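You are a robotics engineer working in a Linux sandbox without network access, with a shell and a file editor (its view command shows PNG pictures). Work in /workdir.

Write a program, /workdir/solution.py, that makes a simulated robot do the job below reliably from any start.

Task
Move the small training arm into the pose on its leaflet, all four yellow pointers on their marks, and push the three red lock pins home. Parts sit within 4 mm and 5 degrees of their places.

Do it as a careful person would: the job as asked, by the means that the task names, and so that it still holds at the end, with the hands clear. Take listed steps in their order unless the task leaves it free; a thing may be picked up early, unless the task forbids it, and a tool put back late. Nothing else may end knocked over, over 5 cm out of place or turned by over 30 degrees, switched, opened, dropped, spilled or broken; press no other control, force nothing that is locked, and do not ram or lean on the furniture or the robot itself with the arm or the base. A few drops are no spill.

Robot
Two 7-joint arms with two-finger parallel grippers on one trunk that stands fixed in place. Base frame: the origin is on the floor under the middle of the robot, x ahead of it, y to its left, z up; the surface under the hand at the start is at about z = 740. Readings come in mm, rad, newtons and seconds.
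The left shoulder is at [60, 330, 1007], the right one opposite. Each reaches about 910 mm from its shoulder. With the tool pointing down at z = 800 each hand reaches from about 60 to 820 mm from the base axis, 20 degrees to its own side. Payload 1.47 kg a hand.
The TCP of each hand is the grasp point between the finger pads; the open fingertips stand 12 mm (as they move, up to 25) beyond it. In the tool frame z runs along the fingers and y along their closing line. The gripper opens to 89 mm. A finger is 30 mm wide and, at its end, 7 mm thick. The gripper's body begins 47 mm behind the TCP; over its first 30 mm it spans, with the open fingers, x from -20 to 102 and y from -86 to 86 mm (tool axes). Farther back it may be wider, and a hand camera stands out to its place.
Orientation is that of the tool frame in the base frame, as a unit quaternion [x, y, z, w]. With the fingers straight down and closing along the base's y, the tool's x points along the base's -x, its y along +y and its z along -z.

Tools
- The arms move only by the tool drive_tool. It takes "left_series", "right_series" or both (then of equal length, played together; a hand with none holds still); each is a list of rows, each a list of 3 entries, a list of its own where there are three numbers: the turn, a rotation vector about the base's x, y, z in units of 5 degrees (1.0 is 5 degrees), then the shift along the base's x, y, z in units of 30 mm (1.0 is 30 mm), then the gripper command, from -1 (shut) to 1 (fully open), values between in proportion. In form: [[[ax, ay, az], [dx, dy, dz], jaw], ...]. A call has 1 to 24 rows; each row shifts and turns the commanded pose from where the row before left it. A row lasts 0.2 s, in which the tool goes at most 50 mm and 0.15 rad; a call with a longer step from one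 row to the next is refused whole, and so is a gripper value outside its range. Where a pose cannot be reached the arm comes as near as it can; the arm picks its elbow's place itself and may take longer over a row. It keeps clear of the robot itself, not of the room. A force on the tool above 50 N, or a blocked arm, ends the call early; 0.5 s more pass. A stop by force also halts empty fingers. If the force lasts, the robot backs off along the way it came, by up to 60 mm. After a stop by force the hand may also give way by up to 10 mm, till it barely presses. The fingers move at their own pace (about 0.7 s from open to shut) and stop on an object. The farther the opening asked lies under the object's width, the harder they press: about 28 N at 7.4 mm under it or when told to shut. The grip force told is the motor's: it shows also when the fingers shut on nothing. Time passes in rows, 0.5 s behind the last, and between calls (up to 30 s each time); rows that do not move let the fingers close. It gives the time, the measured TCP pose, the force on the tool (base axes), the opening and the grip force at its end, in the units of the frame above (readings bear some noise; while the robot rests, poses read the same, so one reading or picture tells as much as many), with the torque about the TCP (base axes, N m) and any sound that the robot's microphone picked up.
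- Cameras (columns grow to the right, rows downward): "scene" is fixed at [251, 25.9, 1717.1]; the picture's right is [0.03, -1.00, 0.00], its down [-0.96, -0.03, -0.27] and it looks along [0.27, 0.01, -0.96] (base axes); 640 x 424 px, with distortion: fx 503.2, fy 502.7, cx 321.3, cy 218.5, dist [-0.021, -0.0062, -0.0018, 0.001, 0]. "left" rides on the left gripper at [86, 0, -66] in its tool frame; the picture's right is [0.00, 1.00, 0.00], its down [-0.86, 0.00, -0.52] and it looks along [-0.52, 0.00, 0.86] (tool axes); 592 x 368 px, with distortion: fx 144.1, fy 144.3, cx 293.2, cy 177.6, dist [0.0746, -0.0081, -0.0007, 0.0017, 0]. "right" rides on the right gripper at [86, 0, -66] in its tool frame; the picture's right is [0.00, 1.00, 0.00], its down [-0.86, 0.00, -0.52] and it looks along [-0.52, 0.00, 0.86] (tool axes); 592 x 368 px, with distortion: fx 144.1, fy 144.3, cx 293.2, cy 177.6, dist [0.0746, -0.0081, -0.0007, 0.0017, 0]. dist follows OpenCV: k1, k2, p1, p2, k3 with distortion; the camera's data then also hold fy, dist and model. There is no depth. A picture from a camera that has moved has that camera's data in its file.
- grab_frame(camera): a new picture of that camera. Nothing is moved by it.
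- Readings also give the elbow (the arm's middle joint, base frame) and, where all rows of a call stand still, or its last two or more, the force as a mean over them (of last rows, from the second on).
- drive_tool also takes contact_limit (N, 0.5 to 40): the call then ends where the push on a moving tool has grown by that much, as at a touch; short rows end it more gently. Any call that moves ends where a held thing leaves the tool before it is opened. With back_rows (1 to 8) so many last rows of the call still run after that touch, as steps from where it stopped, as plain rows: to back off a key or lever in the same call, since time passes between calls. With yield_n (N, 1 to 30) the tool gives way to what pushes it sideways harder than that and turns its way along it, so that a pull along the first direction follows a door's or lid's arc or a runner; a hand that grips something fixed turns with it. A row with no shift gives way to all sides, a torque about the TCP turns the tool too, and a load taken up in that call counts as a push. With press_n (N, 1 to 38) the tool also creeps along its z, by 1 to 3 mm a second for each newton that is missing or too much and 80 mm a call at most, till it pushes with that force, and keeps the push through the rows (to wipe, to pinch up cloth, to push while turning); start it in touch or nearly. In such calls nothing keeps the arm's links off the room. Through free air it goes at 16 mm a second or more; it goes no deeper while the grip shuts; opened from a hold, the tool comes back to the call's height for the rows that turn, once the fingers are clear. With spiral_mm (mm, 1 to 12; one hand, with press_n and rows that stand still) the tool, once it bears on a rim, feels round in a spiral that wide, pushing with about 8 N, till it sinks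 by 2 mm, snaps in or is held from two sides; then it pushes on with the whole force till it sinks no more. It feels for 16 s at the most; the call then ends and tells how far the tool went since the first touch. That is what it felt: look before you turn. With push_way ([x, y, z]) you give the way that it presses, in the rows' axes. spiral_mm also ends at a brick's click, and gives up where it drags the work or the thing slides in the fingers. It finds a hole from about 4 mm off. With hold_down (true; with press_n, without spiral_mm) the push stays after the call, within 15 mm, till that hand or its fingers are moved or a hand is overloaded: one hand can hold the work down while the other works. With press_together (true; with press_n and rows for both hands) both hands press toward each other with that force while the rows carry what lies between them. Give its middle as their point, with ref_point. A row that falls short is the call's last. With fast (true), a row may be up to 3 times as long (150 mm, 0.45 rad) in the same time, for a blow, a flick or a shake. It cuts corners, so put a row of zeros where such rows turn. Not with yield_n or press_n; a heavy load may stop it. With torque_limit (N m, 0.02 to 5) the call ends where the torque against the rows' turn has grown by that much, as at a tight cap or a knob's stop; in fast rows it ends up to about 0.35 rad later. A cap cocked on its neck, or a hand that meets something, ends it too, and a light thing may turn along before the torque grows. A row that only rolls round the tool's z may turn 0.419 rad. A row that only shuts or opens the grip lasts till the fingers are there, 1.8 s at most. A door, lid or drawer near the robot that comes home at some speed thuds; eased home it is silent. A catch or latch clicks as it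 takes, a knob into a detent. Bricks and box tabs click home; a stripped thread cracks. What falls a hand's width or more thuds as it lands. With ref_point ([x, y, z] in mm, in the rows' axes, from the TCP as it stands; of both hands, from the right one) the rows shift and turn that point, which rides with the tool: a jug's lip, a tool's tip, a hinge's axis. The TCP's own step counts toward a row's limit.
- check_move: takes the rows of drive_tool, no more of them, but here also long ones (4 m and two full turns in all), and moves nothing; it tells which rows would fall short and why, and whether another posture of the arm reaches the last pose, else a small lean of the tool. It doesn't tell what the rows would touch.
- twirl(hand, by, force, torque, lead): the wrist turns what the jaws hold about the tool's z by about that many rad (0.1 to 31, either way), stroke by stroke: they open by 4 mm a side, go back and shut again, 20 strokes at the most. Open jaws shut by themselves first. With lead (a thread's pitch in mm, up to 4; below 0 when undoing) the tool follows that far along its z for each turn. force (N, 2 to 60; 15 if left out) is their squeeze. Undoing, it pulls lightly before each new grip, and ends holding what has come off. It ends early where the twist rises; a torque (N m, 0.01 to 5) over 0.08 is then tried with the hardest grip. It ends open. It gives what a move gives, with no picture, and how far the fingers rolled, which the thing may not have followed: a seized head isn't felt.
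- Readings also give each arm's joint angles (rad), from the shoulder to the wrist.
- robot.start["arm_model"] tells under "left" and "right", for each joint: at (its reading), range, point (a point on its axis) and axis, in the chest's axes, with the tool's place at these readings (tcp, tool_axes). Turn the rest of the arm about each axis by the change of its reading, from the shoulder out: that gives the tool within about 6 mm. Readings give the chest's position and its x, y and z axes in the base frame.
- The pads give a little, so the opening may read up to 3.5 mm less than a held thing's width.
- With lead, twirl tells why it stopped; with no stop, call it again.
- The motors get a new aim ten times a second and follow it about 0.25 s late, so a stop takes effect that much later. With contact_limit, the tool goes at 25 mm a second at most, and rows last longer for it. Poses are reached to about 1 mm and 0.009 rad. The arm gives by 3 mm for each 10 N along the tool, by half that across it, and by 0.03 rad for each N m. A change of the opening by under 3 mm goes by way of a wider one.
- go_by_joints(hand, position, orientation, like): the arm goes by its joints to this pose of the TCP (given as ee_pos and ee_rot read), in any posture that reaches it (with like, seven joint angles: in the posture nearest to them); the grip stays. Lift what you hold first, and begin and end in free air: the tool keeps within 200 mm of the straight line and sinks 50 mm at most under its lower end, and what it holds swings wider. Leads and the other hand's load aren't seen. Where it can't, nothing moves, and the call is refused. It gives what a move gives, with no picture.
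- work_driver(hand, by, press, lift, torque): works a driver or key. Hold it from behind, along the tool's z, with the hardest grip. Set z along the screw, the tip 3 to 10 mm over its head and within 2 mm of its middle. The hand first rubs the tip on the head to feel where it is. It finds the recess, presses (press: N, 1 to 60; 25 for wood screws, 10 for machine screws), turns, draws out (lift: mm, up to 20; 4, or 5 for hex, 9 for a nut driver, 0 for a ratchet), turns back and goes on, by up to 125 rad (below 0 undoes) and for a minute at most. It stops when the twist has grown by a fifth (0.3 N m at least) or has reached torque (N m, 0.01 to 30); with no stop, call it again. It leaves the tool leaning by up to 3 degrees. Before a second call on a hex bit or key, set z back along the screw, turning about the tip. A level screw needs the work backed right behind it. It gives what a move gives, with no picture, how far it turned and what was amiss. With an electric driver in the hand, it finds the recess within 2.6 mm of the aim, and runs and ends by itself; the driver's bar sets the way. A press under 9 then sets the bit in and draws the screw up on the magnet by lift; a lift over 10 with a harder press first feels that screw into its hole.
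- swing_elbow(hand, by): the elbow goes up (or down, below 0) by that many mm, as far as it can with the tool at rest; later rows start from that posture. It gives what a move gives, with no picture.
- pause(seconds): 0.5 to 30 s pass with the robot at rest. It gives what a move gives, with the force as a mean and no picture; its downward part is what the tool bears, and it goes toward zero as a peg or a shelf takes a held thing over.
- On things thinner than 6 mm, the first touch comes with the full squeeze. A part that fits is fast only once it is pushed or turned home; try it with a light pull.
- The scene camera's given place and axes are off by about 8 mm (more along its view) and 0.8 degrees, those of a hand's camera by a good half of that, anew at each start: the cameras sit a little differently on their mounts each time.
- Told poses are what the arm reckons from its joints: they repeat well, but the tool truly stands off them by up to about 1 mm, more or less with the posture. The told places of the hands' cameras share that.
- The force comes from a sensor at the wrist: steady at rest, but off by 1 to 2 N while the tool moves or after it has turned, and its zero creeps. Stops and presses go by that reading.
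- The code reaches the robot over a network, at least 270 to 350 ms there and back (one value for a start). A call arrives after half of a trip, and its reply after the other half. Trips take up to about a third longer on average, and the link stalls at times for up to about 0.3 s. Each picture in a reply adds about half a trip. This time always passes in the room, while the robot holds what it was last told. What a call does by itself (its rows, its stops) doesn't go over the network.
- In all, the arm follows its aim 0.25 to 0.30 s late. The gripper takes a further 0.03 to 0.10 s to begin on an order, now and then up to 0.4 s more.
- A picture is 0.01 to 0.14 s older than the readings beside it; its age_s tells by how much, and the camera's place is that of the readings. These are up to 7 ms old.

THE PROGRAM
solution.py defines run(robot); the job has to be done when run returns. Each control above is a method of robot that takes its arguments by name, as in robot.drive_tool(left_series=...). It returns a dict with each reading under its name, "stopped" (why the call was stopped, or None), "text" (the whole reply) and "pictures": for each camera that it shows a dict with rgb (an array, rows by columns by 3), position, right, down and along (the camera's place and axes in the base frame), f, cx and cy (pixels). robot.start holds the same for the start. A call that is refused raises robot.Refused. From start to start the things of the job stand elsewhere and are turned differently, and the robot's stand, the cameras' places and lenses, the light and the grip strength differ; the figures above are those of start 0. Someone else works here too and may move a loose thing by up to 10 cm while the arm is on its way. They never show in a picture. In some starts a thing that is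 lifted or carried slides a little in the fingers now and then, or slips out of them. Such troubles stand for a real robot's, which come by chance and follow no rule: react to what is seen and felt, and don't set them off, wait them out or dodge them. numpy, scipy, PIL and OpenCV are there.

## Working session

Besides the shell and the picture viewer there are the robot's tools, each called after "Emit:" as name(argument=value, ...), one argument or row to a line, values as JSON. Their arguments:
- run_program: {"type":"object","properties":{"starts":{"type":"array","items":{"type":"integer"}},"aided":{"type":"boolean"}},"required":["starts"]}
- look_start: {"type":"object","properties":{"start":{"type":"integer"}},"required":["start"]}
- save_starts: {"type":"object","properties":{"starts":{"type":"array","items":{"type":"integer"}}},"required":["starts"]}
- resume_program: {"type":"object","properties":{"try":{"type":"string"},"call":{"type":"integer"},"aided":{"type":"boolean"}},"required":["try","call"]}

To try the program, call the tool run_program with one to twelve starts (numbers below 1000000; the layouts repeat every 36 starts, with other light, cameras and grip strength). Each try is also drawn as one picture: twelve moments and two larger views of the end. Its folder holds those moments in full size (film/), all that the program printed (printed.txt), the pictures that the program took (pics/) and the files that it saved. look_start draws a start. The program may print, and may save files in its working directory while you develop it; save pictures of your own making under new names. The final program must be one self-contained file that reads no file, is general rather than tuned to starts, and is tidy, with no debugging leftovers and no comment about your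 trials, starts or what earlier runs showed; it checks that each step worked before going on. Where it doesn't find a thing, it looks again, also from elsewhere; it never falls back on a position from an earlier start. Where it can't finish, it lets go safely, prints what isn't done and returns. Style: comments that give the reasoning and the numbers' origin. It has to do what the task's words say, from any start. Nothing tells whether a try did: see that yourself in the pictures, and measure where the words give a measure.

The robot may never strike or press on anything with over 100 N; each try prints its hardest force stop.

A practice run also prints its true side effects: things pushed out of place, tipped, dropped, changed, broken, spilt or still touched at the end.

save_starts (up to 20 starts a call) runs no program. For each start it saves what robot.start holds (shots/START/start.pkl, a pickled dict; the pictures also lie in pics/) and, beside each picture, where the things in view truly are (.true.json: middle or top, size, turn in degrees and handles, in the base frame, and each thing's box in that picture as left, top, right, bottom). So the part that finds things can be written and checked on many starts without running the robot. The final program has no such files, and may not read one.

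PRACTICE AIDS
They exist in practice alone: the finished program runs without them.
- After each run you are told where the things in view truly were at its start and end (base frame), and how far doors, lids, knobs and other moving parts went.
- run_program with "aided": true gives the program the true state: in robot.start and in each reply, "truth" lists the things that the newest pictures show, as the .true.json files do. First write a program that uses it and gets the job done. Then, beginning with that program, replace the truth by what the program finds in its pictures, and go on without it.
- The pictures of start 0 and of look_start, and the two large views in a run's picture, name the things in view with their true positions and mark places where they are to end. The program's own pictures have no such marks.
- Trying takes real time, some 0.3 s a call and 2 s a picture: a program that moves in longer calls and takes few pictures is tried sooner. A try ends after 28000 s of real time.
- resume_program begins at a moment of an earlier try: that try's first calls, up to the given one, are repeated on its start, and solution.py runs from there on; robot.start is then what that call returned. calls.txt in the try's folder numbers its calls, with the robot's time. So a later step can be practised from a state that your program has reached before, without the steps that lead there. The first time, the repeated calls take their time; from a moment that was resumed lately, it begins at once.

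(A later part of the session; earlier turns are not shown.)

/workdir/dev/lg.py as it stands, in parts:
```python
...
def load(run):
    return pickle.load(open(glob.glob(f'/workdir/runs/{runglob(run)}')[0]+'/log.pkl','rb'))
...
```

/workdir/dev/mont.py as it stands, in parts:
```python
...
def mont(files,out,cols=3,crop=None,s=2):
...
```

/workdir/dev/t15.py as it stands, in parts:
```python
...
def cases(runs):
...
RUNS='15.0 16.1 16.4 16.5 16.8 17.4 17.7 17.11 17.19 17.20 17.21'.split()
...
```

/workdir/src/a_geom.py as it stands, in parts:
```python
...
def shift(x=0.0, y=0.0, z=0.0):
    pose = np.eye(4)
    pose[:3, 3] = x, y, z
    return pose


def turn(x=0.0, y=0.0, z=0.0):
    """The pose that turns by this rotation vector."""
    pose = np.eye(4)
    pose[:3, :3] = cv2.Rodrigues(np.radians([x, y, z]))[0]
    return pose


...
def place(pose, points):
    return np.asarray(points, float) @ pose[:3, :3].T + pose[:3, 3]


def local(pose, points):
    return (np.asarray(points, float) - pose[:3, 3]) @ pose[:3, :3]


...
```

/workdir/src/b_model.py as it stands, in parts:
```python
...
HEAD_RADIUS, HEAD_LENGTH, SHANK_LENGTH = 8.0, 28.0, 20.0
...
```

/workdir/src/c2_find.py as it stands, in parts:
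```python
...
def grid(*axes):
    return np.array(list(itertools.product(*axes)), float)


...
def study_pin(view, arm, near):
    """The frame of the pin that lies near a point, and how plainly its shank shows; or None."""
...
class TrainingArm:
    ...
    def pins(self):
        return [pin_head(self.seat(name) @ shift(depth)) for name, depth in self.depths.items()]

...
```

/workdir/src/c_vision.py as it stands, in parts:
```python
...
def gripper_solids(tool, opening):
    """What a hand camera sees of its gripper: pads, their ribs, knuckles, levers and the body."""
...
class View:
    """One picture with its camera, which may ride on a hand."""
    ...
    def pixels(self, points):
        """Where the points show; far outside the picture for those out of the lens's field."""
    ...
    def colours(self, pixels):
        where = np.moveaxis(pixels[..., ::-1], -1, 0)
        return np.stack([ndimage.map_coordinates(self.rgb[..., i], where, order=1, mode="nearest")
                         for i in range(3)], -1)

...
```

```bash
cd /workdir && cat src/d_robot.py
```

```text
# ---------------------------------------------------------------- the robot's arms

FULL_OPENING = 89.0                 # from the task

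# Balls (x, y, z, radius; tool frame) that cover the hand's outline as a camera sees it from the
# side: gripper body, flange with its knob, last link, the box on the back, the camera's stalk.
HAND_BALLS = np.array([
    (0, 27, -72, 27), (0, -27, -72, 27), (0, 0, -72, 27), (0, 18, -105, 34), (0, -18, -105, 34),
    (0, 0, -140, 46), (0, 0, -177, 43), (0, -45, -166, 14), (0, 0, -215, 43), (0, 0, -255, 45),
    (-44, 0, -94, 21), (-44, 0, -110, 21), (60, 0, -110, 12), (94, 0, -84, 25)], float)


def finger_balls(opening):
    """Balls round the fingers' ends (the first eight), their knuckles and their levers."""
    side, tip = opening / 2, fingertip(opening)
    ends = [(x, s * (side + out), tip - back, r) for out, back, r in ((3.5, 6, 6), (6, 22, 8))
            for x in (-9, 9) for s in (-1, 1)]
    levers = [(0, s * (side + out), tip - back, r)
              for out, back, r in ((10, 48, 16), (41, 75, 13)) for s in (-1, 1)]
    return np.array(ends + levers, float)


def rotations(axis, angles):
    cross = np.cross(np.eye(3), axis)
    angles = angles[:, None, None]
    return np.eye(3) + np.sin(angles) * cross + (1 - np.cos(angles)) * (cross @ cross)


class Limb:
    """Kinematics of one robot arm, for many postures (rows of 7 angles in rad) at once."""

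    def __init__(self, start, side):
        model = start["arm_model"][side]
        axes = np.array(start["chest axes"])
        chest = pose_from(start["chest position"], axes[2], axes[0])
        tool_axes = np.array(model["tool_axes"])
        self.known_at = np.array(model["at"])
        self.low, self.high = np.array(model["range"]).T
        self.points = place(chest, model["point"])
        self.axes = unit(model["axis"]) @ chest[:3, :3].T
        self.tool = chest @ pose_from(model["tcp"], tool_axes[2], tool_axes[0])
        # The rolling joints of the two arms count opposite ways.
        self.sense = np.where(np.arange(7) % 2, 1.0, np.sign(self.axes[0, 2]))

    def forward(self, q):
        """The tool's poses, and a point on each joint's axis with that axis."""
        count = len(q)
        spin, way = np.tile(np.eye(3), (count, 1, 1)), np.zeros((count, 3))
        points, axes = np.empty((2, count, 7, 3))
        for j in range(7):
            points[:, j] = spin @ self.points[j] + way
            axes[:, j] = spin @ self.axes[j]
            spin = spin @ rotations(self.axes[j], q[:, j] - self.known_at[j])
            way = points[:, j] - spin @ self.points[j]
        poses = np.tile(np.eye(4), (count, 1, 1))
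        poses[:, :3, :3], poses[:, :3, 3] = spin, way
        return poses @ self.tool, points, axes

    def toward(self, q, goals, rounds):
        """Postures for the goals by the least joint motion, which is how drive_tool picks them.

        Also gives what is left of the way, in mm, with 1 rad counted as 300 mm.
        """
        for done in range(rounds + 1):
            poses, points, axes = self.forward(q)
            spin = Rotation.from_matrix(goals[:, :3, :3] @ poses[:, :3, :3].transpose(0, 2, 1))
            error = np.hstack([(goals[:, :3, 3] - poses[:, :3, 3]) / 300, spin.as_rotvec()])
            if done == rounds:
                return q, 300 * np.linalg.norm(error, axis=1)
            slope = np.concatenate([np.cross(axes, poses[:, None, :3, 3] - points) / 300, axes], 2)
            square = slope.transpose(0, 2, 1) @ slope + 1e-3 * np.eye(6)
            change = (slope @ np.linalg.solve(square, error[..., None]))[..., 0]
            change /= np.maximum(1, np.abs(change).max(1, keepdims=True) / 0.4)
            q = np.clip(q + change, self.low, self.high)

    def seeds(self, goal):
        """Rough postures for a goal: the elbow up, the wrist straight or rolled either way."""
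        wrist = place(goal, [0, 0, -247]) - self.points[0]
        bearing = np.arctan2(wrist[1], wrist[0])
        wrists = [(0, 0.6, 0), (0, 0.6, 2), (0, 0.6, -2), (2, 1, -2), (-2, 1, 2)]
        return np.array([(bearing, 0.3, 0, 2.0, *w) for w in wrists]) * self.sense

    def slack(self, q):
        """How far (rad) the postures are from a joint's end, a stretched or a folded elbow."""
        ends = np.minimum(q - self.low, self.high - q).min(-1)
        # The arm is straight at 0.4 rad of the elbow; past 3.0 the wrist meets the shoulder.
        return np.minimum(ends, np.minimum(q[..., 3] - 0.5, 3.0 - q[..., 3]))

    def balls(self, q, opening):
        """Middles and radii of balls that cover the fingers, the hand and the arm."""
        poses, points, axes = self.forward(q)
        hand = np.vstack([finger_balls(opening), HAND_BALLS])
        middles = hand[:, :3] @ poses[:, :3, :3].transpose(0, 2, 1) + poses[:, None, :3, 3]
        elbow, wrist = points[:, 3], points[:, 5]
        back = axes[:, 4] * np.sign(np.sum(axes[:, 4] * (elbow - wrist), 1, keepdims=True))
        arm = [(wrist + 30 * axes[:, 5], 45), (wrist - 30 * axes[:, 5], 45),
               (wrist + 70 * back, 55), (wrist + 150 * back, 55),
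               ((wrist + 150 * back + elbow) / 2, 85), (elbow, 95)]
        middles = np.concatenate([middles, np.stack([m for m, _ in arm], 1)], 1)
        return middles, np.concatenate([hand[:, 3], [r for _, r in arm]])


class Hand:
    """One arm with its gripper: plans its ways, drives it and keeps its readings."""

    WAY_STEPS = 24                  # poses at which a way through free air is checked
    # A way may bow upward, or up and back toward the robot, to pass round things.
    BOWS = np.array([(0, 0, 0), (0, 0, 70), (-70, 0, 40), (-110, 0, 130)], float)

    def __init__(self, robot, side, readings):
        self.robot, self.side, self.readings = robot, side, readings
        self.limb = Limb(robot.start, side)
        self.aim = self.pose()      # rows count from the commanded pose, not the measured one
        self.opening = FULL_OPENING
        self.hold = None            # while it holds a pin, the tool's pose in the pin's frame
        self.snaps = 0              # how often a catch was heard to take during its moves
        self.mount, self.gains = np.zeros(6), np.ones(3)
        self.camera = np.linalg.inv(self.aim) @ camera_pose(robot.start["pictures"][side])

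    def reading(self, name):
        return np.array(self.readings[f"{self.side}_{name}"])

    def pose(self):
        pose = shift(*self.reading("ee_pos"))
        pose[:3, :3] = Rotation.from_quat(self.reading("ee_rot")).as_matrix()
        return pose

    def width(self):
        return float(self.reading("gripper_width"))

    def posture(self):
        return self.reading("joint angles")

    def as_solids(self):
        middles, radii = self.limb.balls(self.posture()[None], self.opening)
        return [Solid(shift(*m), AXIS, AXIS, (-r - 30, r + 30), r + 30)
                for m, r in zip(middles[0], radii) if r > 15]

    def look(self):
        picture = self.robot.grab_frame(camera=self.side)["pictures"][self.side]
        return View(picture, self).mount(self.mount)

    def drive(self, poses, **options):
        """One row for each pose. Gives why the robot stopped, or None."""
        jaw = 2 * self.opening / FULL_OPENING - 1
        for first in range(0, len(poses), 24):
            rows = []
            for pose in poses[first:first + 24]:
                way, spin = step_between(self.aim, pose)
                rows.append([(spin / 5).tolist(), (way / 30).tolist(), jaw])
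                self.aim = pose
            reply = self.robot.drive_tool(**{f"{self.side}_series": rows}, **options)
            self.readings.update(reply)
            self.snaps += "snap" in (reply.get("heard") or "")
            if reply["stopped"] or "press_n" in options:
                self.aim = self.pose()
                return reply["stopped"]
        return None

    def move(self, *poses, mm=40.0, degrees=7.5, **options):
        """Straight from pose to pose, in rows of at most so many mm and degrees."""
        fine, lengths = [self.aim], [0.0]
        for pose in poses:
            way, spin = step_between(fine[-1], pose)
            length = max(np.linalg.norm(way) / mm, np.linalg.norm(spin) / degrees, 1e-6)
            count = int(np.ceil(10 * length))
            fine += blend(fine[-1], pose, count)
            lengths += [length / count] * count
        covered = np.cumsum(lengths)
        marks = np.linspace(0, covered[-1], int(np.ceil(covered[-1])) + 1)[1:]
        return self.drive([fine[np.abs(covered - mark).argmin()] for mark in marks], **options)

    def grip(self, opening):
        """Sets the fingers and gives the opening that they reach."""
        self.opening = opening
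        self.drive([self.aim])
        return self.width()

    def let_go(self, opening):
        self.hold = None
        self.grip(opening)

    def travel(self, *poses, **options):
        """A move through free air, which has to arrive."""
        stopped = self.move(*poses, **options)
        way, spin = step_between(self.pose(), poses[-1])
        if stopped or np.linalg.norm(way) > 6 or np.linalg.norm(spin) > 3:
            raise Trouble(f"the {self.side} hand did not arrive: {stopped or 'it fell short'}")

    def clearance(self, q, solids, opening, first_ball=0):
        """The least gap between the solids and the arm, for postures q[..., 7]."""
        middles, radii = self.limb.balls(q.reshape(-1, 7), opening)
        gaps = distance_to(solids, middles[:, first_ball:]) - radii[first_ball:]
        # The arm's own column, 130 mm thick, counts for all but the balls at the elbow.
        column = Solid(shift(*self.limb.points[0]), AXIS, AXIS, (-270, 60), 75)
        own = column.distance(middles[:, :-3]) - radii[:-3]
        return np.minimum(gaps.min(1), own.min(1)).reshape(q.shape[:-1])

    def rehearse(self, q, paths):
        """The postures along paths[n, step] from q[n], and the least slack on each path."""
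        postures, slack = [], np.full(len(q), np.inf)
        # An arm that starts near an end may stay as near to it while it gets away.
        credit = np.maximum(0, 0.25 - self.limb.slack(q))
        for step in range(paths.shape[1]):
            before = q
            q, miss = self.limb.toward(q, paths[:, step], 2)
            smooth = (miss < 3) & (np.abs(q - before).max(1) < 0.6)
            slack = np.minimum(slack, np.where(smooth, self.limb.slack(q) + credit, -1))
            credit = credit * 0.8
            postures.append(q)
        return np.stack(postures, 1), slack

    def ways_to(self, goal, q, start):
        """Ways to try: straight, or as the joints would go to each posture that fits the goal."""
        seeds = np.vstack([q, self.limb.seeds(goal)])
        ends, miss = self.limb.toward(seeds, np.tile(goal, (len(seeds), 1, 1)), 16)
        parts = np.arange(1, self.WAY_STEPS + 1)[:, None] / self.WAY_STEPS
        ways, taken = [], []
        for end in ends[miss < 1]:
            if all(np.abs(end - other).max() > 0.7 for other in taken):
                taken.append(end)
                ways.append(self.limb.forward(q + parts * (end - q))[0])
        if not ways:
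            return np.empty((0, self.WAY_STEPS, 4, 4))
        ways = np.array(ways + [blend(start, goal, self.WAY_STEPS)])
        ways[:, -1] = goal
        bowed = np.repeat(ways[None], len(self.BOWS), 0)
        bowed[..., :3, 3] += self.BOWS[:, None, None] * np.sin(np.pi * parts)
        return bowed.reshape(-1, self.WAY_STEPS, 4, 4)

    def plan(self, work, solids, work_solids, opening, posture=None, air=30):
        """A clear way to work[0] after which the arm can go through all the poses of work.

        It starts where the arm is, or in another posture. During the work the fingers' ends may
        touch things; the rest of the arm keeps off work_solids. Gives a cost, which is endless
        where there is no way, and the way.
        """
        q = self.posture() if posture is None else posture
        ways = self.ways_to(work[0], q, self.limb.forward(q[None])[0][0])
        if not len(ways):
            return np.inf, None
        steps = [pose for a, b in zip(work, work[1:]) for pose in blend(a, b, 2)] or work
        paths = np.concatenate([ways, np.tile(steps, (len(ways), 1, 1, 1))], 1)
        postures, slack = self.rehearse(np.tile(q, (len(ways), 1)), paths)
        # Short ways are best, far from the joints' ends, that leave the elbow high.
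        costs = (np.abs(np.diff(postures, axis=1)).max(2).sum(1) + 15 * np.maximum(0, 0.55 - slack)
                 - self.limb.forward(postures[:, -1])[1][:, 3, 2] / 60)
        count = np.arange(self.WAY_STEPS)
        gap_now = self.clearance(q, solids, opening)
        for i in np.argsort(costs):
            if slack[i] < 0.15:
                continue
            room = self.clearance(postures[i, self.WAY_STEPS:], work_solids, opening, 8).min()
            if room < 4:
                continue
            gaps = self.clearance(postures[i, :self.WAY_STEPS], solids, opening)
            # 30 mm of air leave room for a held pin's shank; there may be less near the way's ends.
            needed = np.minimum(air, np.minimum(gap_now + count, gaps[-1] + count[::-1]) - 2)
            if gaps[-1] > 8 and (gaps >= needed).all():
                return costs[i] + 0.15 * max(0, 25 - room), list(ways[i])
        return np.inf, None
```

```bash
cd /workdir && cat src/e_job.py
```

```text
# ---------------------------------------------------------------- grips and viewpoints

def low_grip(lean):
    """The tool over the origin with its fingers' lowest corners at z = 0, leaning toward -x.

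    The camera is on the side of -x, and the fingers, 30 mm wide, close along y.
    """
    return shift(z=15 * abs(np.sin(np.radians(lean)))) @ turn(y=180 - lean) @ shift(z=-fingertip(0))


def front_grip(along, depth, lean, roll):
    """The tool in a link's frame, coming from the scales' side and closing across the link."""
    return shift(along, 0, depth) @ turn(y=lean) @ turn(z=roll) @ shift(z=-fingertip(0))


def tool_turn(azimuth, dip, roll):
    """The fingers point this way; at a roll of 0 the camera is on top."""
    return pose_from([0, 0, 0], heading(azimuth, dip), heading(azimuth, dip - 90)) @ turn(z=roll)


# For each joint: the link that is held to turn it, the opening to come with, and the grips, best
# first. Each link is held where no drum is in the way, so that only its own joint is loaded.
HOLDS = [
    (TURNTABLE, 42, [shift(69, 0, DIAL_HEIGHT + 2) @ turn(z=spin) @ low_grip(lean)
                     for spin, lean in ((180, 15), (180, 25), (0, -25), (0, -35))]),
    (UPPER_ARM, 45, [front_grip(53, -7, lean, roll) for lean in (-30, -20) for roll in (0, 180)]),
    (FOREARM, 45, [front_grip(58, 0, lean, roll) for lean in (25, 10) for roll in (180, 0)]),
    (CLAW, 45, [front_grip(43, 6, lean, roll) for lean in (0, -15, 15) for roll in (180, 0)]),
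]
# A pin's tapered tip takes up 1 mm at its bush with ease: 0.7 degrees on the dial, 2 at the drums.
TOLERANCES = np.array([0.7, 1.2, 1.2, 2.0])

FINGER_ROOM = 8.0                   # to each side of a pin that is to be picked up
# At this lean the gripper's body stays behind the head's front, and the pads still hold its length.
INSERTING_LEAN = 15
STAND_OFF = -60.0                   # the depth from which a pin goes straight at its bush
# How the hand may be rolled about each pin: away from the links that stand over it.
ROLLS = {"turntable": (0, -25, 25, -45, 45), "shoulder": (45, 60, 30, 75), "elbow": (60, 80, 45, 100)}


def pin_grip(lean, spin=0):
    """The tool in the frame of a lying pin, with the fingers down on the table.

    They close across the head, or at a spin of 90 degrees either way on the pin's two ends.
    """
    middle = (SHANK_LENGTH - HEAD_LENGTH) / 2 if spin % 180 else -HEAD_LENGTH / 2
    # Leaning fingers reach the pin's axis only near their low corners, so these go to its middle.
    ahead = np.sign(lean) * np.interp(abs(lean), [15, 30, 45], [0, 8, 11])
    return shift(middle, 0, -HEAD_RADIUS) @ turn(z=spin) @ shift(ahead) @ low_grip(lean)


def pin_span(grip):
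    return HEAD_LENGTH + SHANK_LENGTH if abs(grip[0, 1]) > 0.5 else 2 * HEAD_RADIUS


# Grips for bringing a pin out into the open: steep ones, lengthwise ones, and flat ones that reach
# under the training arm.
CARRYING_GRIPS = [[pin_grip(lean, spin) for lean in leans for spin in spins] for leans, spins in (
    ((0, -15, 20, -30), (0, 180)), ((0, -20, 20), (90, -90)),
    ((-45, -55), (0, 180)), ((-45, -55), (90, -90)))]


def way_down(pose):
    """The way to a pose at the table: along the fingers, which keeps it low, then straight down."""
    return [shift(z=30) @ pose @ shift(z=-45), shift(z=25) @ pose, pose]


def alike(a, b, mm, degrees):
    way, spin = step_between(a, b)
    return np.linalg.norm(way) < mm and np.linalg.norm(spin) < degrees


# ---------------------------------------------------------------- the job

class Job:
    # High, near the robot and out to the side, where a hand is in nobody's way and sees the bench.
    RESTS = {"left": shift(370, 480, 1060) @ tool_turn(-20, 70, 180),
             "right": shift(390, -380, 1060) @ tool_turn(20, 70, 180)}
    WAYS_OUT = [(-100, 0, 60), (-100, 0, 0), (0, 0, 100), (-60, 80, 30), (-60, -80, 30)]

    def __init__(self, robot):
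        self.robot = robot
        readings = dict(robot.start)
        self.left, self.right = Hand(robot, "left", readings), Hand(robot, "right", readings)
        self.rest_postures = {}
        self.fixtures = []
        self.arm = None
        self.overview = []          # the latest views of the mat
        self.aims = {}              # by joint, the angle to which it was last carried
        self.caught = set()         # the pins that were felt to go home

    # ---- getting about

    def obstacles(self, hand, floor, before_link=CLAW + 1):
        other = self.left if hand is self.right else self.right
        table = Solid(np.eye(4), (-500, 2000), (-2000, 2000), (0, TABLE + floor))
        return [table, *self.fixtures, *other.as_solids(), *(self.arm.solids(before_link) if self.arm else [])]

    def best_plan(self, hand, works, opening, moving=CLAW + 1, **options):
        """The number of the work that the hand can do most easily and the way to it, or None."""
        # The table counts as higher for the loose things on it: pins, leads, the kits' parts.
        on_way, at_work = self.obstacles(hand, 30), self.obstacles(hand, 15, moving)
        plans = [hand.plan(work, on_way, at_work, opening, **options) for work in works]
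        best = np.argmin([cost + 0.3 * i for i, (cost, _) in enumerate(plans)])
        return (best, plans[best][1]) if plans[best][1] else None

    def reach(self, hand, works, opening=None, moving=CLAW + 1):
        """Goes to the first pose of one of the works and gives its number; None if none can be done."""
        opening = hand.opening if opening is None else opening
        plan = self.best_plan(hand, works, opening, moving)
        if not plan and self.best_plan(hand, works, opening, moving, posture=self.rest_postures[hand.side]):
            self.rest(hand, unwind=True)
            plan = self.best_plan(hand, works, opening, moving)
        if not plan:
            return None
        hand.opening = opening
        hand.travel(*plan[1])
        return plan[0]

    def rest(self, hand, unwind=False):
        """Takes a hand to its rest, and if asked back into its first posture there."""
        pose = self.RESTS[hand.side]
        for _ in range(6):
            if np.linalg.norm(hand.aim[:3, 3] - pose[:3, 3]) < 10:
                break
            rolled = [[pose @ turn(z=roll)] for roll in (0, 90, -90, 180)]
            # Out of a corner it first backs off: toward the robot, upward, or along the fingers.
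            outs = [[shift(*way) @ hand.aim] for way in self.WAYS_OUT] + [[hand.aim @ shift(z=-60)]]
            plan = (self.best_plan(hand, rolled, hand.opening)
                    or self.best_plan(hand, rolled, hand.opening, air=15)
                    or self.best_plan(hand, outs, hand.opening, air=10))
            if plan:
                hand.travel(*plan[1])
        else:
            raise Trouble(f"the {hand.side} hand has no clear way back")
        if unwind:
            hand.readings.update(self.robot.go_by_joints(
                hand=hand.side, position=pose[:3, 3].tolist(), like=self.rest_postures[hand.side].tolist(),
                orientation=Rotation.from_matrix(pose[:3, :3]).as_quat().tolist()))
            note('unwound', hand.side, hand.posture() - self.rest_postures[hand.side])
            hand.aim = pose

    def look_at(self, hand, target, distance, directions):
        """A view of a point, from the easiest of these (azimuth, dip) directions; or None."""
        # The point is put 20 degrees off the camera's axis, where the fingers do not hide it.
        aimed = np.linalg.inv(shift(*place(hand.camera @ turn(x=20), [0, 0, distance])))
        works = [[shift(*target) @ tool_turn(*direction, roll) @ aimed]
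                 for direction in directions for roll in (130, -130, 45, -45)]
        for first in range(0, len(works), 4):
            if self.reach(hand, works[first:first + 4]) is not None:
                return hand.look()
        return None

    # ---- finding the training arm

    def survey(self):
        mounts, views = {}, {}
        for hand in (self.left, self.right):
            views[hand] = [View(self.robot.start["pictures"][hand.side], hand)]
            self.rest(hand)
            self.rest_postures[hand.side] = hand.posture()
            views[hand].append(hand.look())
            hand.gains = balance_colours(views[hand])
            mounts[hand] = find_mount(views[hand])
            hand.mount = mounts[hand].numbers
        views, left_views = views[self.right], [view.mount(self.left.mount) for view in views[self.left]]
        # Lookouts high over the near half of the table; more of them only if the arm is not found.
        for y in (-120, -300, 40, -450):
            if self.reach(self.right, [[shift(470, y, 1060) @ tool_turn(0, 70, roll)]
                                       for roll in (150, -150, 110, -110)]) is None:
                continue
            views.append(self.right.look())
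            try:
                self.arm = TrainingArm(views, mounts[self.right])
                break
            except Trouble:
                continue
        else:
            raise Trouble("the training arm was not found")
        self.right.mount = self.arm.mount
        self.fixtures = find_fixtures(views + left_views, self.arm.stand)

    def measure(self):
        """Reads all four joints from close views of the dial, the two drums and the wrist."""
        arm = self.arm
        facing = arm.stand[3] + arm.angles[0] / 2
        sights = [(place(arm.frame(BASE), [60, 0, DIAL_HEIGHT]), 170, [(35, 60), (20, 45)]),
                  (place(arm.frame(UPPER_ARM), [80, 0, -20]), 190, [(facing + 15, 35), (facing + 25, 50)]),
                  (place(arm.frame(CLAW), [0, 0, -12]), 170, [(facing + 25, 30), (facing + 40, 40)])]
        views = [view for view in (self.look_with([self.right], *sight) for sight in sights) if view]
        if not views or not (arm.refine(views) or arm.refine(views, reach=12)):
            raise Trouble("the training arm's joints could not be read")
        self.right.mount = arm.mount
        depths = {name: seated_depth(views, arm.seat(name)) for name in SEATS}
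        arm.depths = {name: depth for name, depth in depths.items() if depth is not None}

    # ---- posing it

    def turn_joint(self, joint, goal):
        """Grips a link and carries it along its arc until its joint is at the goal."""
        hand, arm = self.right, self.arm
        link, opening, grips = HOLDS[joint]
        away = shift(z=-45)

        def arc(grip, start, end):
            angles = np.linspace(start, end, int(abs(end - start) / 6) + 2)
            return [arm.frame(link, joint, angle) @ grip for angle in angles]

        arcs = [arc(grip, arm.angles[joint], goal) for grip in grips]
        chosen = self.reach(hand, [[a[0] @ away, *a, a[-1] @ away] for a in arcs], opening, link)
        if chosen is None:
            raise Trouble(f"the {JOINT_NAMES[joint]} is out of reach")
        arm.refine([hand.look()])
        poses = arc(grips[chosen], arm.angles[joint], goal)
        try:
            hand.travel(poses[0] @ away, poses[0], contact_limit=6)
            if not 17 < hand.grip(10) < 27:         # the links are 20 to 24 mm wide
                raise Trouble(f"the grip for the {JOINT_NAMES[joint]} missed")
            stopped = hand.move(*poses[1:], mm=6, degrees=4)
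            # The joint's friction holds the hand back by a millimetre or two: aim that much farther.
            lag = local(poses[-1], hand.pose()[:3, 3])[1]
            if stopped or abs(lag) > 6:
                raise Trouble(f"the {JOINT_NAMES[joint]} does not turn freely")
            hand.move(poses[-1] @ shift(y=-lag), mm=1)
            arm.turned(joint, goal)
        finally:
            hand.grip(opening)
            hand.move(hand.aim @ away)
        arm.refine([hand.look()])

    def joints_off(self):
        """The joints whose pointers are off their marks. One with a pin in it is never turned."""
        off = np.abs(self.arm.angles - ON_MARKS) > TOLERANCES
        return [joint for joint in np.flatnonzero(off) if JOINT_NAMES[joint] not in self.arm.depths]

    def pose_arm(self):
        for joint in self.joints_off():
            # A joint that was turned before and missed its mark gets an aim that makes up for it.
            miss = self.arm.angles[joint] - self.aims.get(joint, self.arm.angles[joint])
            aim = ON_MARKS[joint] - 0.6 * np.clip(miss, -2, 2)
            self.turn_joint(joint, aim)
            self.aims[joint] = aim

    # ---- fetching a pin

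    def find_pin(self, wanted=lambda middle: True, lookouts=None):
        """The frame of a loose pin, or None. Looks over the mat from more and more sides."""
        x, y = self.arm.stand[:2]
        sights = [(self.right, (x - 90, y + 220), 380, [(10, 65), (35, 55)]),
                  (self.left, (x - 30, y + 280), 350, [(-30, 60), (-10, 50)]),
                  (self.right, (x - 60, y - 60), 330, [(30, 65), (10, 50)]),
                  (self.right, (x - 250, y + 150), 330, [(20, 85), (30, 70)]),
                  (self.left, (x + 30, y + 130), 260, [(-70, 45), (-50, 45)]),
                  (self.right, (x + 60, y - 100), 280, [(30, 50), (45, 40)])]
        self.overview = []
        for hand, spot, distance, directions in sights[:lookouts]:
            view = self.look_with([hand], [*spot, TABLE], distance, directions)
            if not view:
                continue
            self.overview.append(view)
            middles = [middle for middle, _ in loose_heads(view, self.arm) if wanted(middle)]
            for middle in sorted(middles, key=lambda middle: middle[1]):
                # Only a close view tells at which end of the head the thin shank is.
                for directions in ([(20, 80), (30, 60), (0, 50)], [(-40, 60), (60, 55), (-70, 40)]):
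                    close = self.look_with([self.right, self.left], middle, 185, directions)
                    pin, plainness = study_pin(close, self.arm, middle) if close else (None, 0)
                    note('close', middle, close and close.side, plainness)
                    if plainness > 10:
                        return pin
        return None

    def look_with(self, hands, *sight):
        for hand in hands:
            self.rest(self.left if hand is self.right else self.right)
            view = self.look_at(hand, *sight)
            if view:
                return view
        return None

    def fingers_fit(self, pose, opening):
        balls = finger_balls(opening)
        gaps = distance_to(self.fixtures + self.arm.solids(), place(pose, balls[:, :3]))
        return (gaps > balls[:, 3] + 1).all()

    def pick(self, hand, pin, grips):
        """Picks a pin up with one of these grips. Gives False if none of them is in reach."""
        span = pin_span(grips[0])
        opening = span + 2 * FINGER_ROOM
        grips = [grip for grip in grips if self.fingers_fit(pin @ grip, opening)]
        if not grips:
            return False
        self.rest(self.left if hand is self.right else self.right)
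        chosen = self.reach(hand, [way_down(pin @ grip) for grip in grips], opening)
        if chosen is None:
            return False
        grip, above = grips[chosen], hand.aim
        note('grip', hand.side, span, np.degrees(np.arccos(-grip[2, 2])), hand.aim[:3, 3])
        try:
            for height in (25, 14):     # it may have been moved meanwhile, so look on the way down
                seen, _ = study_pin(hand.look(), self.arm, place(pin, [-HEAD_LENGTH / 2, 0, 0]))
                if seen is not None and seen[:3, 0] @ pin[:3, 0] < 0:
                    seen = seen @ shift(-HEAD_LENGTH) @ turn(z=180)
                note('seen', None if seen is None else (local(pin, seen[:3, 3]), step_between(pin, seen)[1][2].round(1)), _)
                if seen is None or not alike(seen, pin, 7, 15):
                    raise Trouble("the pin is no longer where it was")
                pin = seen
                hand.travel(shift(z=height) @ pin @ grip, contact_limit=4)
            # The fingers feel for the table, since only 8 mm of them can reach past the pin's axis.
            down = pin @ grip @ shift(z=fingertip(0) - fingertip(opening))
            hand.move(shift(z=-4) @ down, mm=2, contact_limit=3)
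            touch = hand.pose()[2, 3]
            note('touch', touch - down[2, 3])
            if touch > down[2, 3] + 4:
                raise Trouble("the fingers came down on something")
            hand.move(hand.aim @ shift(z=fingertip(opening) - fingertip(span)))
            if abs(hand.grip(0) - span) > 3.5:
                raise Trouble("the fingers missed the pin")
            hand.hold = shift(z=hand.pose()[2, 3] - touch) @ grip
            if span < 20: note('held', *held_pin(hand.look(), hand.hold))
        finally:
            if hand.hold is None:
                hand.grip(opening)
            hand.travel(shift(z=max(0, TABLE + 25 - hand.aim[2, 3])) @ hand.aim, above, mm=15)
        if hand.width() < span - 3.5:
            raise Trouble("the pin slipped out of the fingers")
        return True

    def lay_down(self, hand):
        """Lays the held pin on free mat where the right hand takes it with ease. Gives its frame."""
        grip = hand.hold
        opening = pin_span(grip) + 2 * FINGER_ROOM
        spots = grid((450, 390, 510), (-60, 10, -130, 80, -200, 150), [TABLE])
        around = spots[:, None] + np.vstack([radius * ring(24) for radius in (8, 20, 32, 44, 56)])
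        free = (summed(self.overview, around, mat) > 0.5).mean(1) > 0.98
        for spot in spots[free]:
            pins = [lying_pin(spot + HEAD_RADIUS * UP, yaw) for yaw in (90, 50, 120, 0, -60)]
            chosen = self.reach(hand, [way_down(pin @ grip) for pin in pins])
            if chosen is not None:
                above, near, down = way_down(pins[chosen] @ grip)
                hand.travel(near)
                hand.move(shift(z=-5) @ down, mm=3, contact_limit=3)
                hand.move(shift(z=1) @ hand.aim)
                hand.let_go(opening)
                hand.travel(near, above)
                return pins[chosen]
        raise Trouble("there is no free place for the pin")

    def bring_out(self, pin, groups):
        """Takes a pin out into the open with either hand. Gives its new frame, or None."""
        for grips, hand in itertools.product(groups, (self.right, self.left)):
            if self.pick(hand, pin, grips):
                return self.lay_down(hand)
        return None

    def clear_ground(self):
        """Brings out the pins over which the posed arm will stand, where it is easy now."""
        frames = link_frames(self.arm.stand, ON_MARKS)
        shadow = np.linspace(frames[BASE][:2, 3], place(frames[CLAW], [72, 0, 0])[:2], 20)
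        left_there = []

        def wanted(middle):
            # An upright hand needs 75 mm beside the links' middle.
            return (np.linalg.norm(shadow - middle[:2], axis=1).min() < 75
                    and all(np.linalg.norm(middle - pin[:3, 3]) > 30 for pin in left_there))

        for _ in SEATS:
            pin = self.find_pin(wanted, lookouts=2)
            if pin is None:
                break
            if self.bring_out(pin, CARRYING_GRIPS[:2]) is None:
                left_there.append(pin)

    def fetch_pin(self):
        """Ends with a pin in the right hand, its tip pointing away from the camera."""
        grips = [pin_grip(INSERTING_LEAN)]
        pin = self.find_pin()
        if pin is None:
            raise Trouble("no loose pin is in sight")
        if not self.pick(self.right, pin, grips):
            pin = self.bring_out(pin, CARRYING_GRIPS)
            if pin is None or not self.pick(self.right, pin, grips):
                raise Trouble("a pin lies out of reach")

    # ---- pushing it home

    def line_up(self, name, grip):
        """Brings the right hand before a bush. Gives the tool's pose for each depth of the pin."""
        def poses(roll):
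            return lambda depth: self.arm.seat(name) @ turn(x=roll) @ shift(depth) @ grip

        ways = [poses(roll) for roll in ROLLS[name]]
        chosen = self.reach(self.right, [[at(STAND_OFF), at(0)] for at in ways])
        if chosen is None:
            raise Trouble(f"the {name}'s bush is out of reach")
        return ways[chosen]

    def felt_depth(self, name, grip):
        return local(self.arm.seat(name), (self.right.pose() @ np.linalg.inv(grip))[:3, 3])[0]

    def insert(self, name):
        hand, arm, grip = self.right, self.arm, self.right.hold
        at = self.line_up(name, grip)
        view = hand.look()
        note('held', *held_pin(view, grip))
        arm.refine([view], hiders=[pin_head(view.tool @ np.linalg.inv(grip))])
        snaps = hand.snaps
        def where(): return local(arm.seat(name), (hand.pose() @ np.linalg.inv(grip))[:3, 3])
        try:
            hand.travel(at(-SHANK_LENGTH - 8), contact_limit=5)
            hand.move(at(-8), mm=2, contact_limit=5)
            note('in', where())
            if self.felt_depth(name, grip) < -SHANK_LENGTH + 6:
                hand.drive([hand.aim] * 2, press_n=8, spiral_mm=4, push_way=arm.seat(name)[:3, 0].tolist())
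                note('spiral', where())
            # The catch takes at about 10 N; the arm gives 5 mm for each 10 N, so the aim lies deep.
            for force in (16, 26):
                if hand.snaps == snaps and -SHANK_LENGTH + 6 < self.felt_depth(name, grip) < 0:
                    hand.move(at(16), mm=2, contact_limit=force)
                    note('pushed', force, where())
            if hand.snaps == snaps and self.felt_depth(name, grip) < -6:
                raise Trouble(f"the {name}'s pin did not go in")
            hand.move(hand.pose())
            hand.let_go(2 * HEAD_RADIUS + 2 * FINGER_ROOM)
            arm.depths[name] = 0.0
        finally:
            hand.move(at(STAND_OFF), mm=10)
        if hand.snaps > snaps:
            self.caught.add(name)

    def push_home(self, name):
        """Pushes a pin that stands in its bush on, with the side of the shut fingers."""
        hand = self.right
        grip = shift(-HEAD_LENGTH) @ turn(y=180 - INSERTING_LEAN) @ shift(15, 0, -fingertip(0))
        hand.grip(0)
        at = self.line_up(name, grip)
        snaps = hand.snaps
        hand.move(at(16), mm=3, contact_limit=25)
        note('push_home', self.felt_depth(name, grip))
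        if hand.snaps > snaps or self.felt_depth(name, grip) > -1:
            self.caught.add(name)
        hand.move(at(STAND_OFF), mm=10)

    def pins_out(self):
        """The pins that were not both felt to catch and seen home; the camera tells that to 2 mm."""
        return [name for name in SEATS
                if name not in self.caught or self.arm.depths.get(name, -np.inf) < -3]

    # ---- the whole

    def step(self):
        """Looks how things stand and does what is next. Gives False when nothing is left to do."""
        if not self.arm:
            self.survey()
        self.measure()
        if not self.aims:
            self.clear_ground()
        if self.joints_off():
            self.pose_arm()
        elif not self.pins_out():
            return False
        elif self.pins_out()[0] in self.arm.depths:
            self.push_home(self.pins_out()[0])
        else:
            self.fetch_pin()
            self.insert(self.pins_out()[0])
        return True

    def empty_hands(self):
        for hand in (self.left, self.right):
            if hand.hold is not None and hand.grip(0) > 3:
                self.lay_down(hand)
            hand.hold = None

    def undone(self):
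        if not self.arm:
            return ["the training arm was not found"]
        return ([f"the {JOINT_NAMES[joint]}'s pointer is off its mark" for joint in self.joints_off()]
                + [f"the {name}'s pin is not home" for name in self.pins_out()])


def run(robot):
    job = Job(robot)
    for _ in range(20):             # 5 steps when all goes well
        try:
            job.empty_hands()
            if not job.step():
                break
        except (Trouble, robot.Refused) as trouble:
            print("Setback:", trouble)
    job.empty_hands()
    job.rest(job.left)
    job.rest(job.right)
    print("Not done: " + "; ".join(job.undone()) if job.undone() else "Done.")
```

```bash
cd /workdir/dev && ls && for f in ed.py wrap.py sm.py tr.py lg.py rp.py t15.py t14.py; do echo "=== $f"; cat $f; done; ls ../runs | tail -30
```

```text
ba0.py
c0.npy
cam.py
e1.py
e2.py
e3.py
e4.py
e5.py
e6.py
e7.py
e8.py
ed.py
geo.npy
geo.py
ikfit.py
kin.py
lg.py
mont.py
o1.py
o2.py
push.py
rp.py
sim.py
sm.py
t1.py
t10.py
t11.py
t12.py
t13.py
t14.py
t15.py
t2.py
t3.py
t4.py
t5.py
t6.py
t7.py
t8.py
t9.py
tr.py
v.py
wrap.py
xlib.py
=== ed.py
def sub(f,a,b):
    f='/workdir/'+f;s=open(f).read(); assert s.count(a)==1,(f,a,s.count(a)); open(f,'w').write(s.replace(a,b))
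def between(f,a,b,new):
    "replace from the start of a up to (not including) b"
    f='/workdir/'+f;s=open(f).read(); assert s.count(a)==1,(f,a,s.count(a)); i=s.index(a); j=s.index(b,i+1) if b else len(s); open(f,'w').write(s[:i]+new+s[j:])
=== wrap.py


# ======== development wrapper ========
import pickle, time, traceback
np.set_printoptions(precision=1, suppress=True, linewidth=200)
_LOG, _T = [], [0]
def note(*a):
    with open('notes.txt', 'a') as f: print('%5.0f' % _T[0], len(_LOG), *[round(float(x), 2) if isinstance(x, (float, np.floating)) else x for x in a], file=f)
class _Spy:
    def __init__(s, r): s.r = r; s.start = r.start; s.Refused = r.Refused
    def __getattr__(s, n):
        def call(**k):
            try: x = getattr(s.r, n)(**k)
            except s.Refused as e: note('REFUSED', n, e); raise
            _LOG.append((n, k, x)); _T[0] = x.get('time_s', _T[0])
            if x['stopped'] and 'changed by as much' not in x['stopped']: note('STOP', x['stopped'][:150])
            if 'heard' in x['text']: note([l for l in x['text'].split('\n') if 'heard' in l])
            return x
        return call
def _trace(cls, name, show):
    f = getattr(cls, name)
    def g(s, *a, **k):
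        try: r = f(s, *a, **k)
        except Trouble as e: note(name, 'TROUBLE', e); raise
        note(name, *show(s, r, *a)); return r
    setattr(cls, name, g)
def _pin(p): return [] if p is None else [p[:3, 3], np.degrees(np.arctan2(p[1, 0], p[0, 0]))]
def _truth():
    n = {t['name']: t.get('now') for t in _LOG[-1][2].get('truth', [])}
    return [n.get(k) for k in ['training arm turntable', 'blue upper arm', 'green forearm', 'orange claw']] if n else ''
_share = Fit.share
def _sh(s, *a): _sh.last = _share(s, *a); return _sh.last
Fit.share = _sh
_trace(TrainingArm, 'refine', lambda s, r, v, *a: (len(v), r, _sh.last, s.stand, s.angles, s.mount, _truth()))
_trace(Job, 'turn_joint', lambda s, r, *a: a)
_trace(Job, 'find_pin', lambda s, r, *a: _pin(r))
_trace(Job, 'pick', lambda s, r, h, p, g: (h.side, len(g), r))
_trace(Job, 'lay_down', lambda s, r, *a: _pin(r))
_trace(Job, 'insert', lambda s, r, n, *a: (n, r))
_trace(Job, 'measure', lambda s, r: ({k: round(float(v), 1) for k, v in s.arm.depths.items()},))
_trace(Job, 'step', lambda s, r: ())
_run = run
def run(robot):
    t = time.process_time()
    try: _run(_Spy(robot))
    finally:
        note('cpu', time.process_time() - t); pickle.dump((robot.start, _LOG), open('log.pkl', 'wb'))
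=== sm.py
import sys,glob,re,numpy as np
for n in range(int(sys.argv[1]),int(sys.argv[-1])+1):
  for d in glob.glob(f'/workdir/runs/{n:03d}_*'):
    try: L=open(d+'/notes.txt').read().split('\n')
    except FileNotFoundError: print(d[14:],open(d+'/printed.txt').read());continue
    def g(k): return [l.split(k,1)[1].strip() for l in L if re.match(r' *\d+ \d+ '+k,l)]
    sq=lambda s:re.sub(r'\s+',' ',s).replace('[ ','[').replace(' ]',']')
    R=g('refine');sh=[float(r.split()[2]) for r in R]
    print('==',d[14:],L[-2],'| share min',min(sh,default=0),'fails',sum('False' in r for r in R),'| snaps',sum('snap' in l and 'heard' in l for l in L))
    if R: print('  last',sq(R[-1]),g('measure')[-1:])
    print('  in',sq(' '.join(g('in ')))); print('  pushed',sq(' '.join(g('pushed'))))
    print('  touch',*g('touch'),'| plain',*[c.split()[-1] for c in g('close')],'| grips',*[''.join(x.split()[0][0]+x.split()[1][:2]+'/'+x.split()[2][:-2]) for x in g('grip')])
    print('  held',sq(' '.join(g('held'))))
    for l in dict.fromkeys(L):
        if re.search('TROUBLE|STOP|REFUSED|spiral|push_home|heard: (?!snap)',l) and 'step TROUBLE' not in l: print('  !',l[:200])
=== tr.py
"calls from..to with the nearest true pin in the tool frame"
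from rp import *
st,L=load(sys.argv[1]);rd=dict(st)
for i,(n,k,x) in enumerate(L):
    if n!='grab_frame': rd.update(x)
    if not int(sys.argv[2])<=i+1<=int(sys.argv[3]): continue
    side=k.get('camera') or k.get('hand') or ('left' if 'left_series' in k else 'right')
    T=shift(*rd[side+'_ee_pos']);T[:3,:3]=Rotation.from_quat(rd[side+'_ee_rot']).as_matrix()
    P=[t for t in x.get('truth',[]) if t['name']=='lock pin'] if n=='grab_frame' else []
    p=min(P,key=lambda t:np.linalg.norm(t['centre']-T[:3,3]),default=None)
    print(i+1,n[:5],side[0],len(k.get(side+'_series',[])),{a[:4]:b for a,b in k.items() if a in('contact_limit','press_n')} or '',T[:3,3],'w',rd[side+'_gripper_width'],rd[side+'_finger_force'],np.array(rd[side+'_ft_force']),(x['stopped'] or '')[:50],*([p['centre'],p['yaw'],p['tilt'],local(T,p['centre'])] if p else []))
=== lg.py
import sys,glob,pickle
from mont import *
def runglob(r):
    r=str(r).split('.');return '%03d_start%s'%(int(r[0]),r[1] if r[1:] else '*')
def load(run):
    return pickle.load(open(glob.glob(f'/workdir/runs/{runglob(run)}')[0]+'/log.pkl','rb'))
if __name__=='__main__':
    st,L=load(sys.argv[1]);ims=[]
    for i in range(int(sys.argv[2]),min(len(L),int(sys.argv[3]))):
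        if L[i][0]=='grab_frame':
            im=np.ascontiguousarray(list(L[i][2]['pictures'].values())[0]['rgb'][:330,:592,::-1]);cv2.putText(im,str(i+1),(3,14),0,.5,(0,255,255),1);ims.append(im)
    mont(ims,'/tmp/a.png',3,None,1)
=== rp.py
import sys,pickle,time,glob
exec(''.join(open('/workdir/src/'+f).read() for f in ['a_geom.py','b_model.py','c_vision.py','c2_find.py','d_robot.py','e_job.py']))
from lg import load,mont,runglob
np.set_printoptions(precision=2,suppress=True,linewidth=200)
def note(*a): print(*a)
class R:
    def __init__(s,st): s.start=st
def views(run):
    "index (as in notes) -> View, mounted roughly"
    st,L=load(run);rd=dict(st);H={c:Hand(R(st),c,rd) for c in('left','right')};V={}
    for c in H: H[c].gains=balance_colours([View(st['pictures'][c],H[c])])
    for i,(n,k,x) in enumerate(L):
        if n=='grab_frame':
            c=k['camera'];V[i+1]=View(x['pictures'][c],H.get(c));V[i+1].truth=x.get('truth');V[i+1].w=H[c].width()
        else: rd.update(x)
    import re
    rows=[l for l in open(glob.glob(f'/workdir/runs/{runglob(run)}')[0]+'/notes.txt') if ' refine ' in l and 'True' in l]
    arm=TrainingArm.__new__(TrainingArm);arm.depths={}
    if rows: arm.stand,arm.angles,arm.mount=[np.array(g.split(),float) for g in re.findall(r'\[([^\]]*)\]',rows[-1])[:3]]
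    else: arm.mount=find_mount([v for v in V.values() if v.side=='right'][:1]).numbers
    lm=find_mount([v for v in V.values() if v.side=='left'][:1]).numbers
    for v in V.values(): v.mount(arm.mount if v.side=='right' else lm)
    return V,arm
def job_at(run,idx):
    "an offline Job in the state after call idx"
    import sim,re
    st,L=load(run);V,arm=views(run);r=sim.Fake.__new__(sim.Fake);r.start=st;r.st=dict(st)
    for n,k,x in L[:idx]:
        if n!='grab_frame': r.st.update(x)
    r.l={h:Limb(st,h) for h in('left','right')};r.aim={h:r.l[h].forward(np.array([r.st[h+'_joint angles']]))[0][0] for h in r.l}
    J=Job(r);J.right.readings.update(r.st);J.arm=arm
    rows=[l for l in open(glob.glob(f'/workdir/runs/{runglob(run)}')[0]+'/notes.txt') if re.match(r" *\d+ \d+ ",l) and int(l.split()[1])<=idx]
    arm.stand,arm.angles,arm.mount=[np.array(g.split(),float) for g in re.findall(r'\[([^\]]*)\]',[l for l in rows if ' refine ' in l][-1])[:3]]
    arm.depths=eval(([l for l in rows if ' measure {' in l] or ['measure {}'])[-1].split('measure')[1])
    for h in(J.left,J.right):
        h.aim=r.aim[h.side];J.rest_postures[h.side]=np.array([x for n,k,x in L[:list(V)[1]] if n!='grab_frame'][-1][h.side+'_joint angles'])
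    J.fixtures=find_fixtures(list(V.values())[:3],arm.stand)
    return J,V
=== t15.py
from rp import *
def cases(runs):
    for run in runs:
        V,arm=views(run)
        for i,v in V.items():
            n={t['name']:t.get('now') for t in v.truth}
            for j,k in enumerate(['training arm turntable','blue upper arm','green forearm','orange claw']):
                if k in n: arm.angles[j]=n[k]
            for t in v.truth:
                if t['name']=='lock pin' and abs(t['centre'][2]-748)<1:
                    pin=shift(*t['centre'])@turn(z=t['yaw']+90)@shift(4);c=local(v.pose,t['centre'])
                    if np.linalg.norm(c)<215 and np.hypot(*c[:2])<.75*c[2] and not 14<v.w<17: yield run,i,v,arm,pin
RUNS='15.0 16.1 16.4 16.5 16.8 17.4 17.7 17.11 17.19 17.20 17.21'.split()
def crop(v,p,txt,h=30):
    x,y=np.int32(v.pixels(p));im=np.pad(np.clip(v.rgb,0,255).astype(np.uint8),((h,h),(h,h),(0,0)))[y:y+2*h,x:x+2*h,::-1]
    im=cv2.resize(im,(180,180),interpolation=cv2.INTER_CUBIC)
    for k,t in enumerate(txt.split('|')): cv2.putText(im,t,(2,12+13*k),0,.42,(0,255,255))
    return im
if __name__=='__main__':
  ims=[];E=[];n=0
  for run,i,v,arm,pin in cases(sys.argv[1:] or RUNS):
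    m=place(pin,[-14,0,0]);p,c=study_pin(v,arm,m);n+=1
    if p is None: ims.append(crop(v,m,f'{run} {i}|none heads={sum(np.linalg.norm(h[0]-m)<35 for h in loose_heads(v,arm))}'));continue
    s=np.sign(p[:3,0]@pin[:3,0]);e=local(pin,place(p,[-14,0,0]))+[14,0,0];yaw=np.degrees(np.arcsin(s*p[:3,0]@pin[:3,1]));E.append([*e[:2],yaw,s*c])
    if s*c<3 or abs(yaw)>9: ims.append(crop(v,m,f'{run} {i}|c {s*c:.0f} yaw {yaw:.0f}'))
  E=np.array(E);print(n,len(E),E.mean(0),E.std(0),np.abs(E).max(0),np.sort(E[:,3])[:40].round(),len(ims));mont(ims[:60],'/tmp/a.png',10,None,1)
=== t14.py
from rp import *
def why(J,h,pin,lean,spin):
    g=pin_grip(lean,spin);o=pin_span(g)+16;work=way_down(pin@g);q=h.posture()
    S,W=J.obstacles(h,30),J.obstacles(h,15)
    ways=h.ways_to(work[0],q,h.aim)
    if not len(ways): return 'no ik'
    steps=[p for a,b in zip(work,work[1:]) for p in blend(a,b,2)]
    P,sl=h.rehearse(np.tile(q,(len(ways),1)),np.concatenate([ways,np.tile(steps,(len(ways),1,1,1))],1))
    i=sl.argmax();m,r=h.limb.balls(P[i,24:],o);D=np.array([s.distance(m[:,8:])-r[8:] for s in W]);k=np.unravel_index(D.argmin(),D.shape)
    names=['table','leaflet','rack']+['fix']*5+['other']*(len(W)-8-len(J.arm.solids()))+list(ARM_PARTS)+['pin']*3
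    G=h.clearance(P[:,:24],S,o)
    return 'fit %d slack %.2f room %.0f %s ball %d endgap %.0f best way %.0f -> %s'%(J.fingers_fit(pin@g,o),sl[i],D.min(),names[k[0]],k[2]+8,G[i,-1],G[sl>.15].min(1).max(initial=-99),bool(J.best_plan(h,[work],o)))
if __name__=='__main__':
  for run,idx,c,yaw in (('17.20',16,(663,-235,748),3),('17.7',335,(647,-43,748),-155)):
    J,V=job_at(run,idx);J.rest(J.right);J.rest(J.left);pin=shift(*c)@turn(z=yaw+90)@shift(4);print(run,J.fixtures[1].pose[:2,3]-J.arm.stand[:2])
    for lean,spin in itertools.product((0,-15,20,-30),(0,180,90,-90) if run=='17.7' else (0,180)): print(' ',lean,spin,why(J,J.right,pin,lean,spin))
002_start1
004_start0
005_start0
006_start8
007_start8
008_start0
009_start0
010_start0
011_start0
012_start0
013_start0
014_start0
015_start0
016_start1
016_start4
016_start5
016_start8
017_start11
017_start19
017_start20
017_start21
017_start4
017_start7
```

```bash
cd /workdir/dev && export OMP_NUM_THREADS=1 && cat > t16.py <<'EOF'
"cache of close pin views with fitted pins turned to the true way"
from t15 import *
out=[]
for run,i,v,arm,pin in cases(sys.argv[1:] or RUNS):
    m=place(pin,[-14,0,0]);p,c=study_pin(v,arm,m)
    if p is None: continue
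    if p[:3,0]@pin[:3,0]<0: p=p@shift(-HEAD_LENGTH)@turn(z=180)
    out.append((run,i,dict(rgb=v.rgb,pose=v.pose,told=v.told,focus=v.focus,middle=v.middle,bend=v.bend,tool=v.tool,w=v.w),p,pin))
pickle.dump(out,open('/tmp/pins.pkl','wb'));print(len(out))
EOF
time python t16.py
cat > t17.py <<'EOF'
from t15 import *
def loadc():
    for run,i,d,p,pin in pickle.load(open('/tmp/pins.pkl','rb')):
        v=View.__new__(View);v.__dict__.update(d);v.gripper=gripper_solids(v.tool,v.w);yield run,i,v,p,pin
if __name__=='__main__':
  ims=[]
  for run,i,v,p,pin in loadc():
    xs,ys=np.arange(-56,28,.5),np.arange(-16,16,.5)
    im=v.colours(v.pixels(place(p,grid(xs,ys,[0])))).reshape(len(xs),len(ys),3).transpose(1,0,2)
    im=np.ascontiguousarray(np.clip(im,0,255).astype(np.uint8)[:,:,::-1]);cv2.putText(im,f'{run} {i} {np.linalg.norm(local(v.pose,p[:3,3])):.0f}',(2,10),0,.35,(0,255,255));ims.append(im)
  print(len(ims));mont(ims,'/tmp/a.png',9,None,1)
EOF
python t17.py
```

```text
245
245
real	0m22.926s
user	0m20.948s
sys	0m1.935s
```

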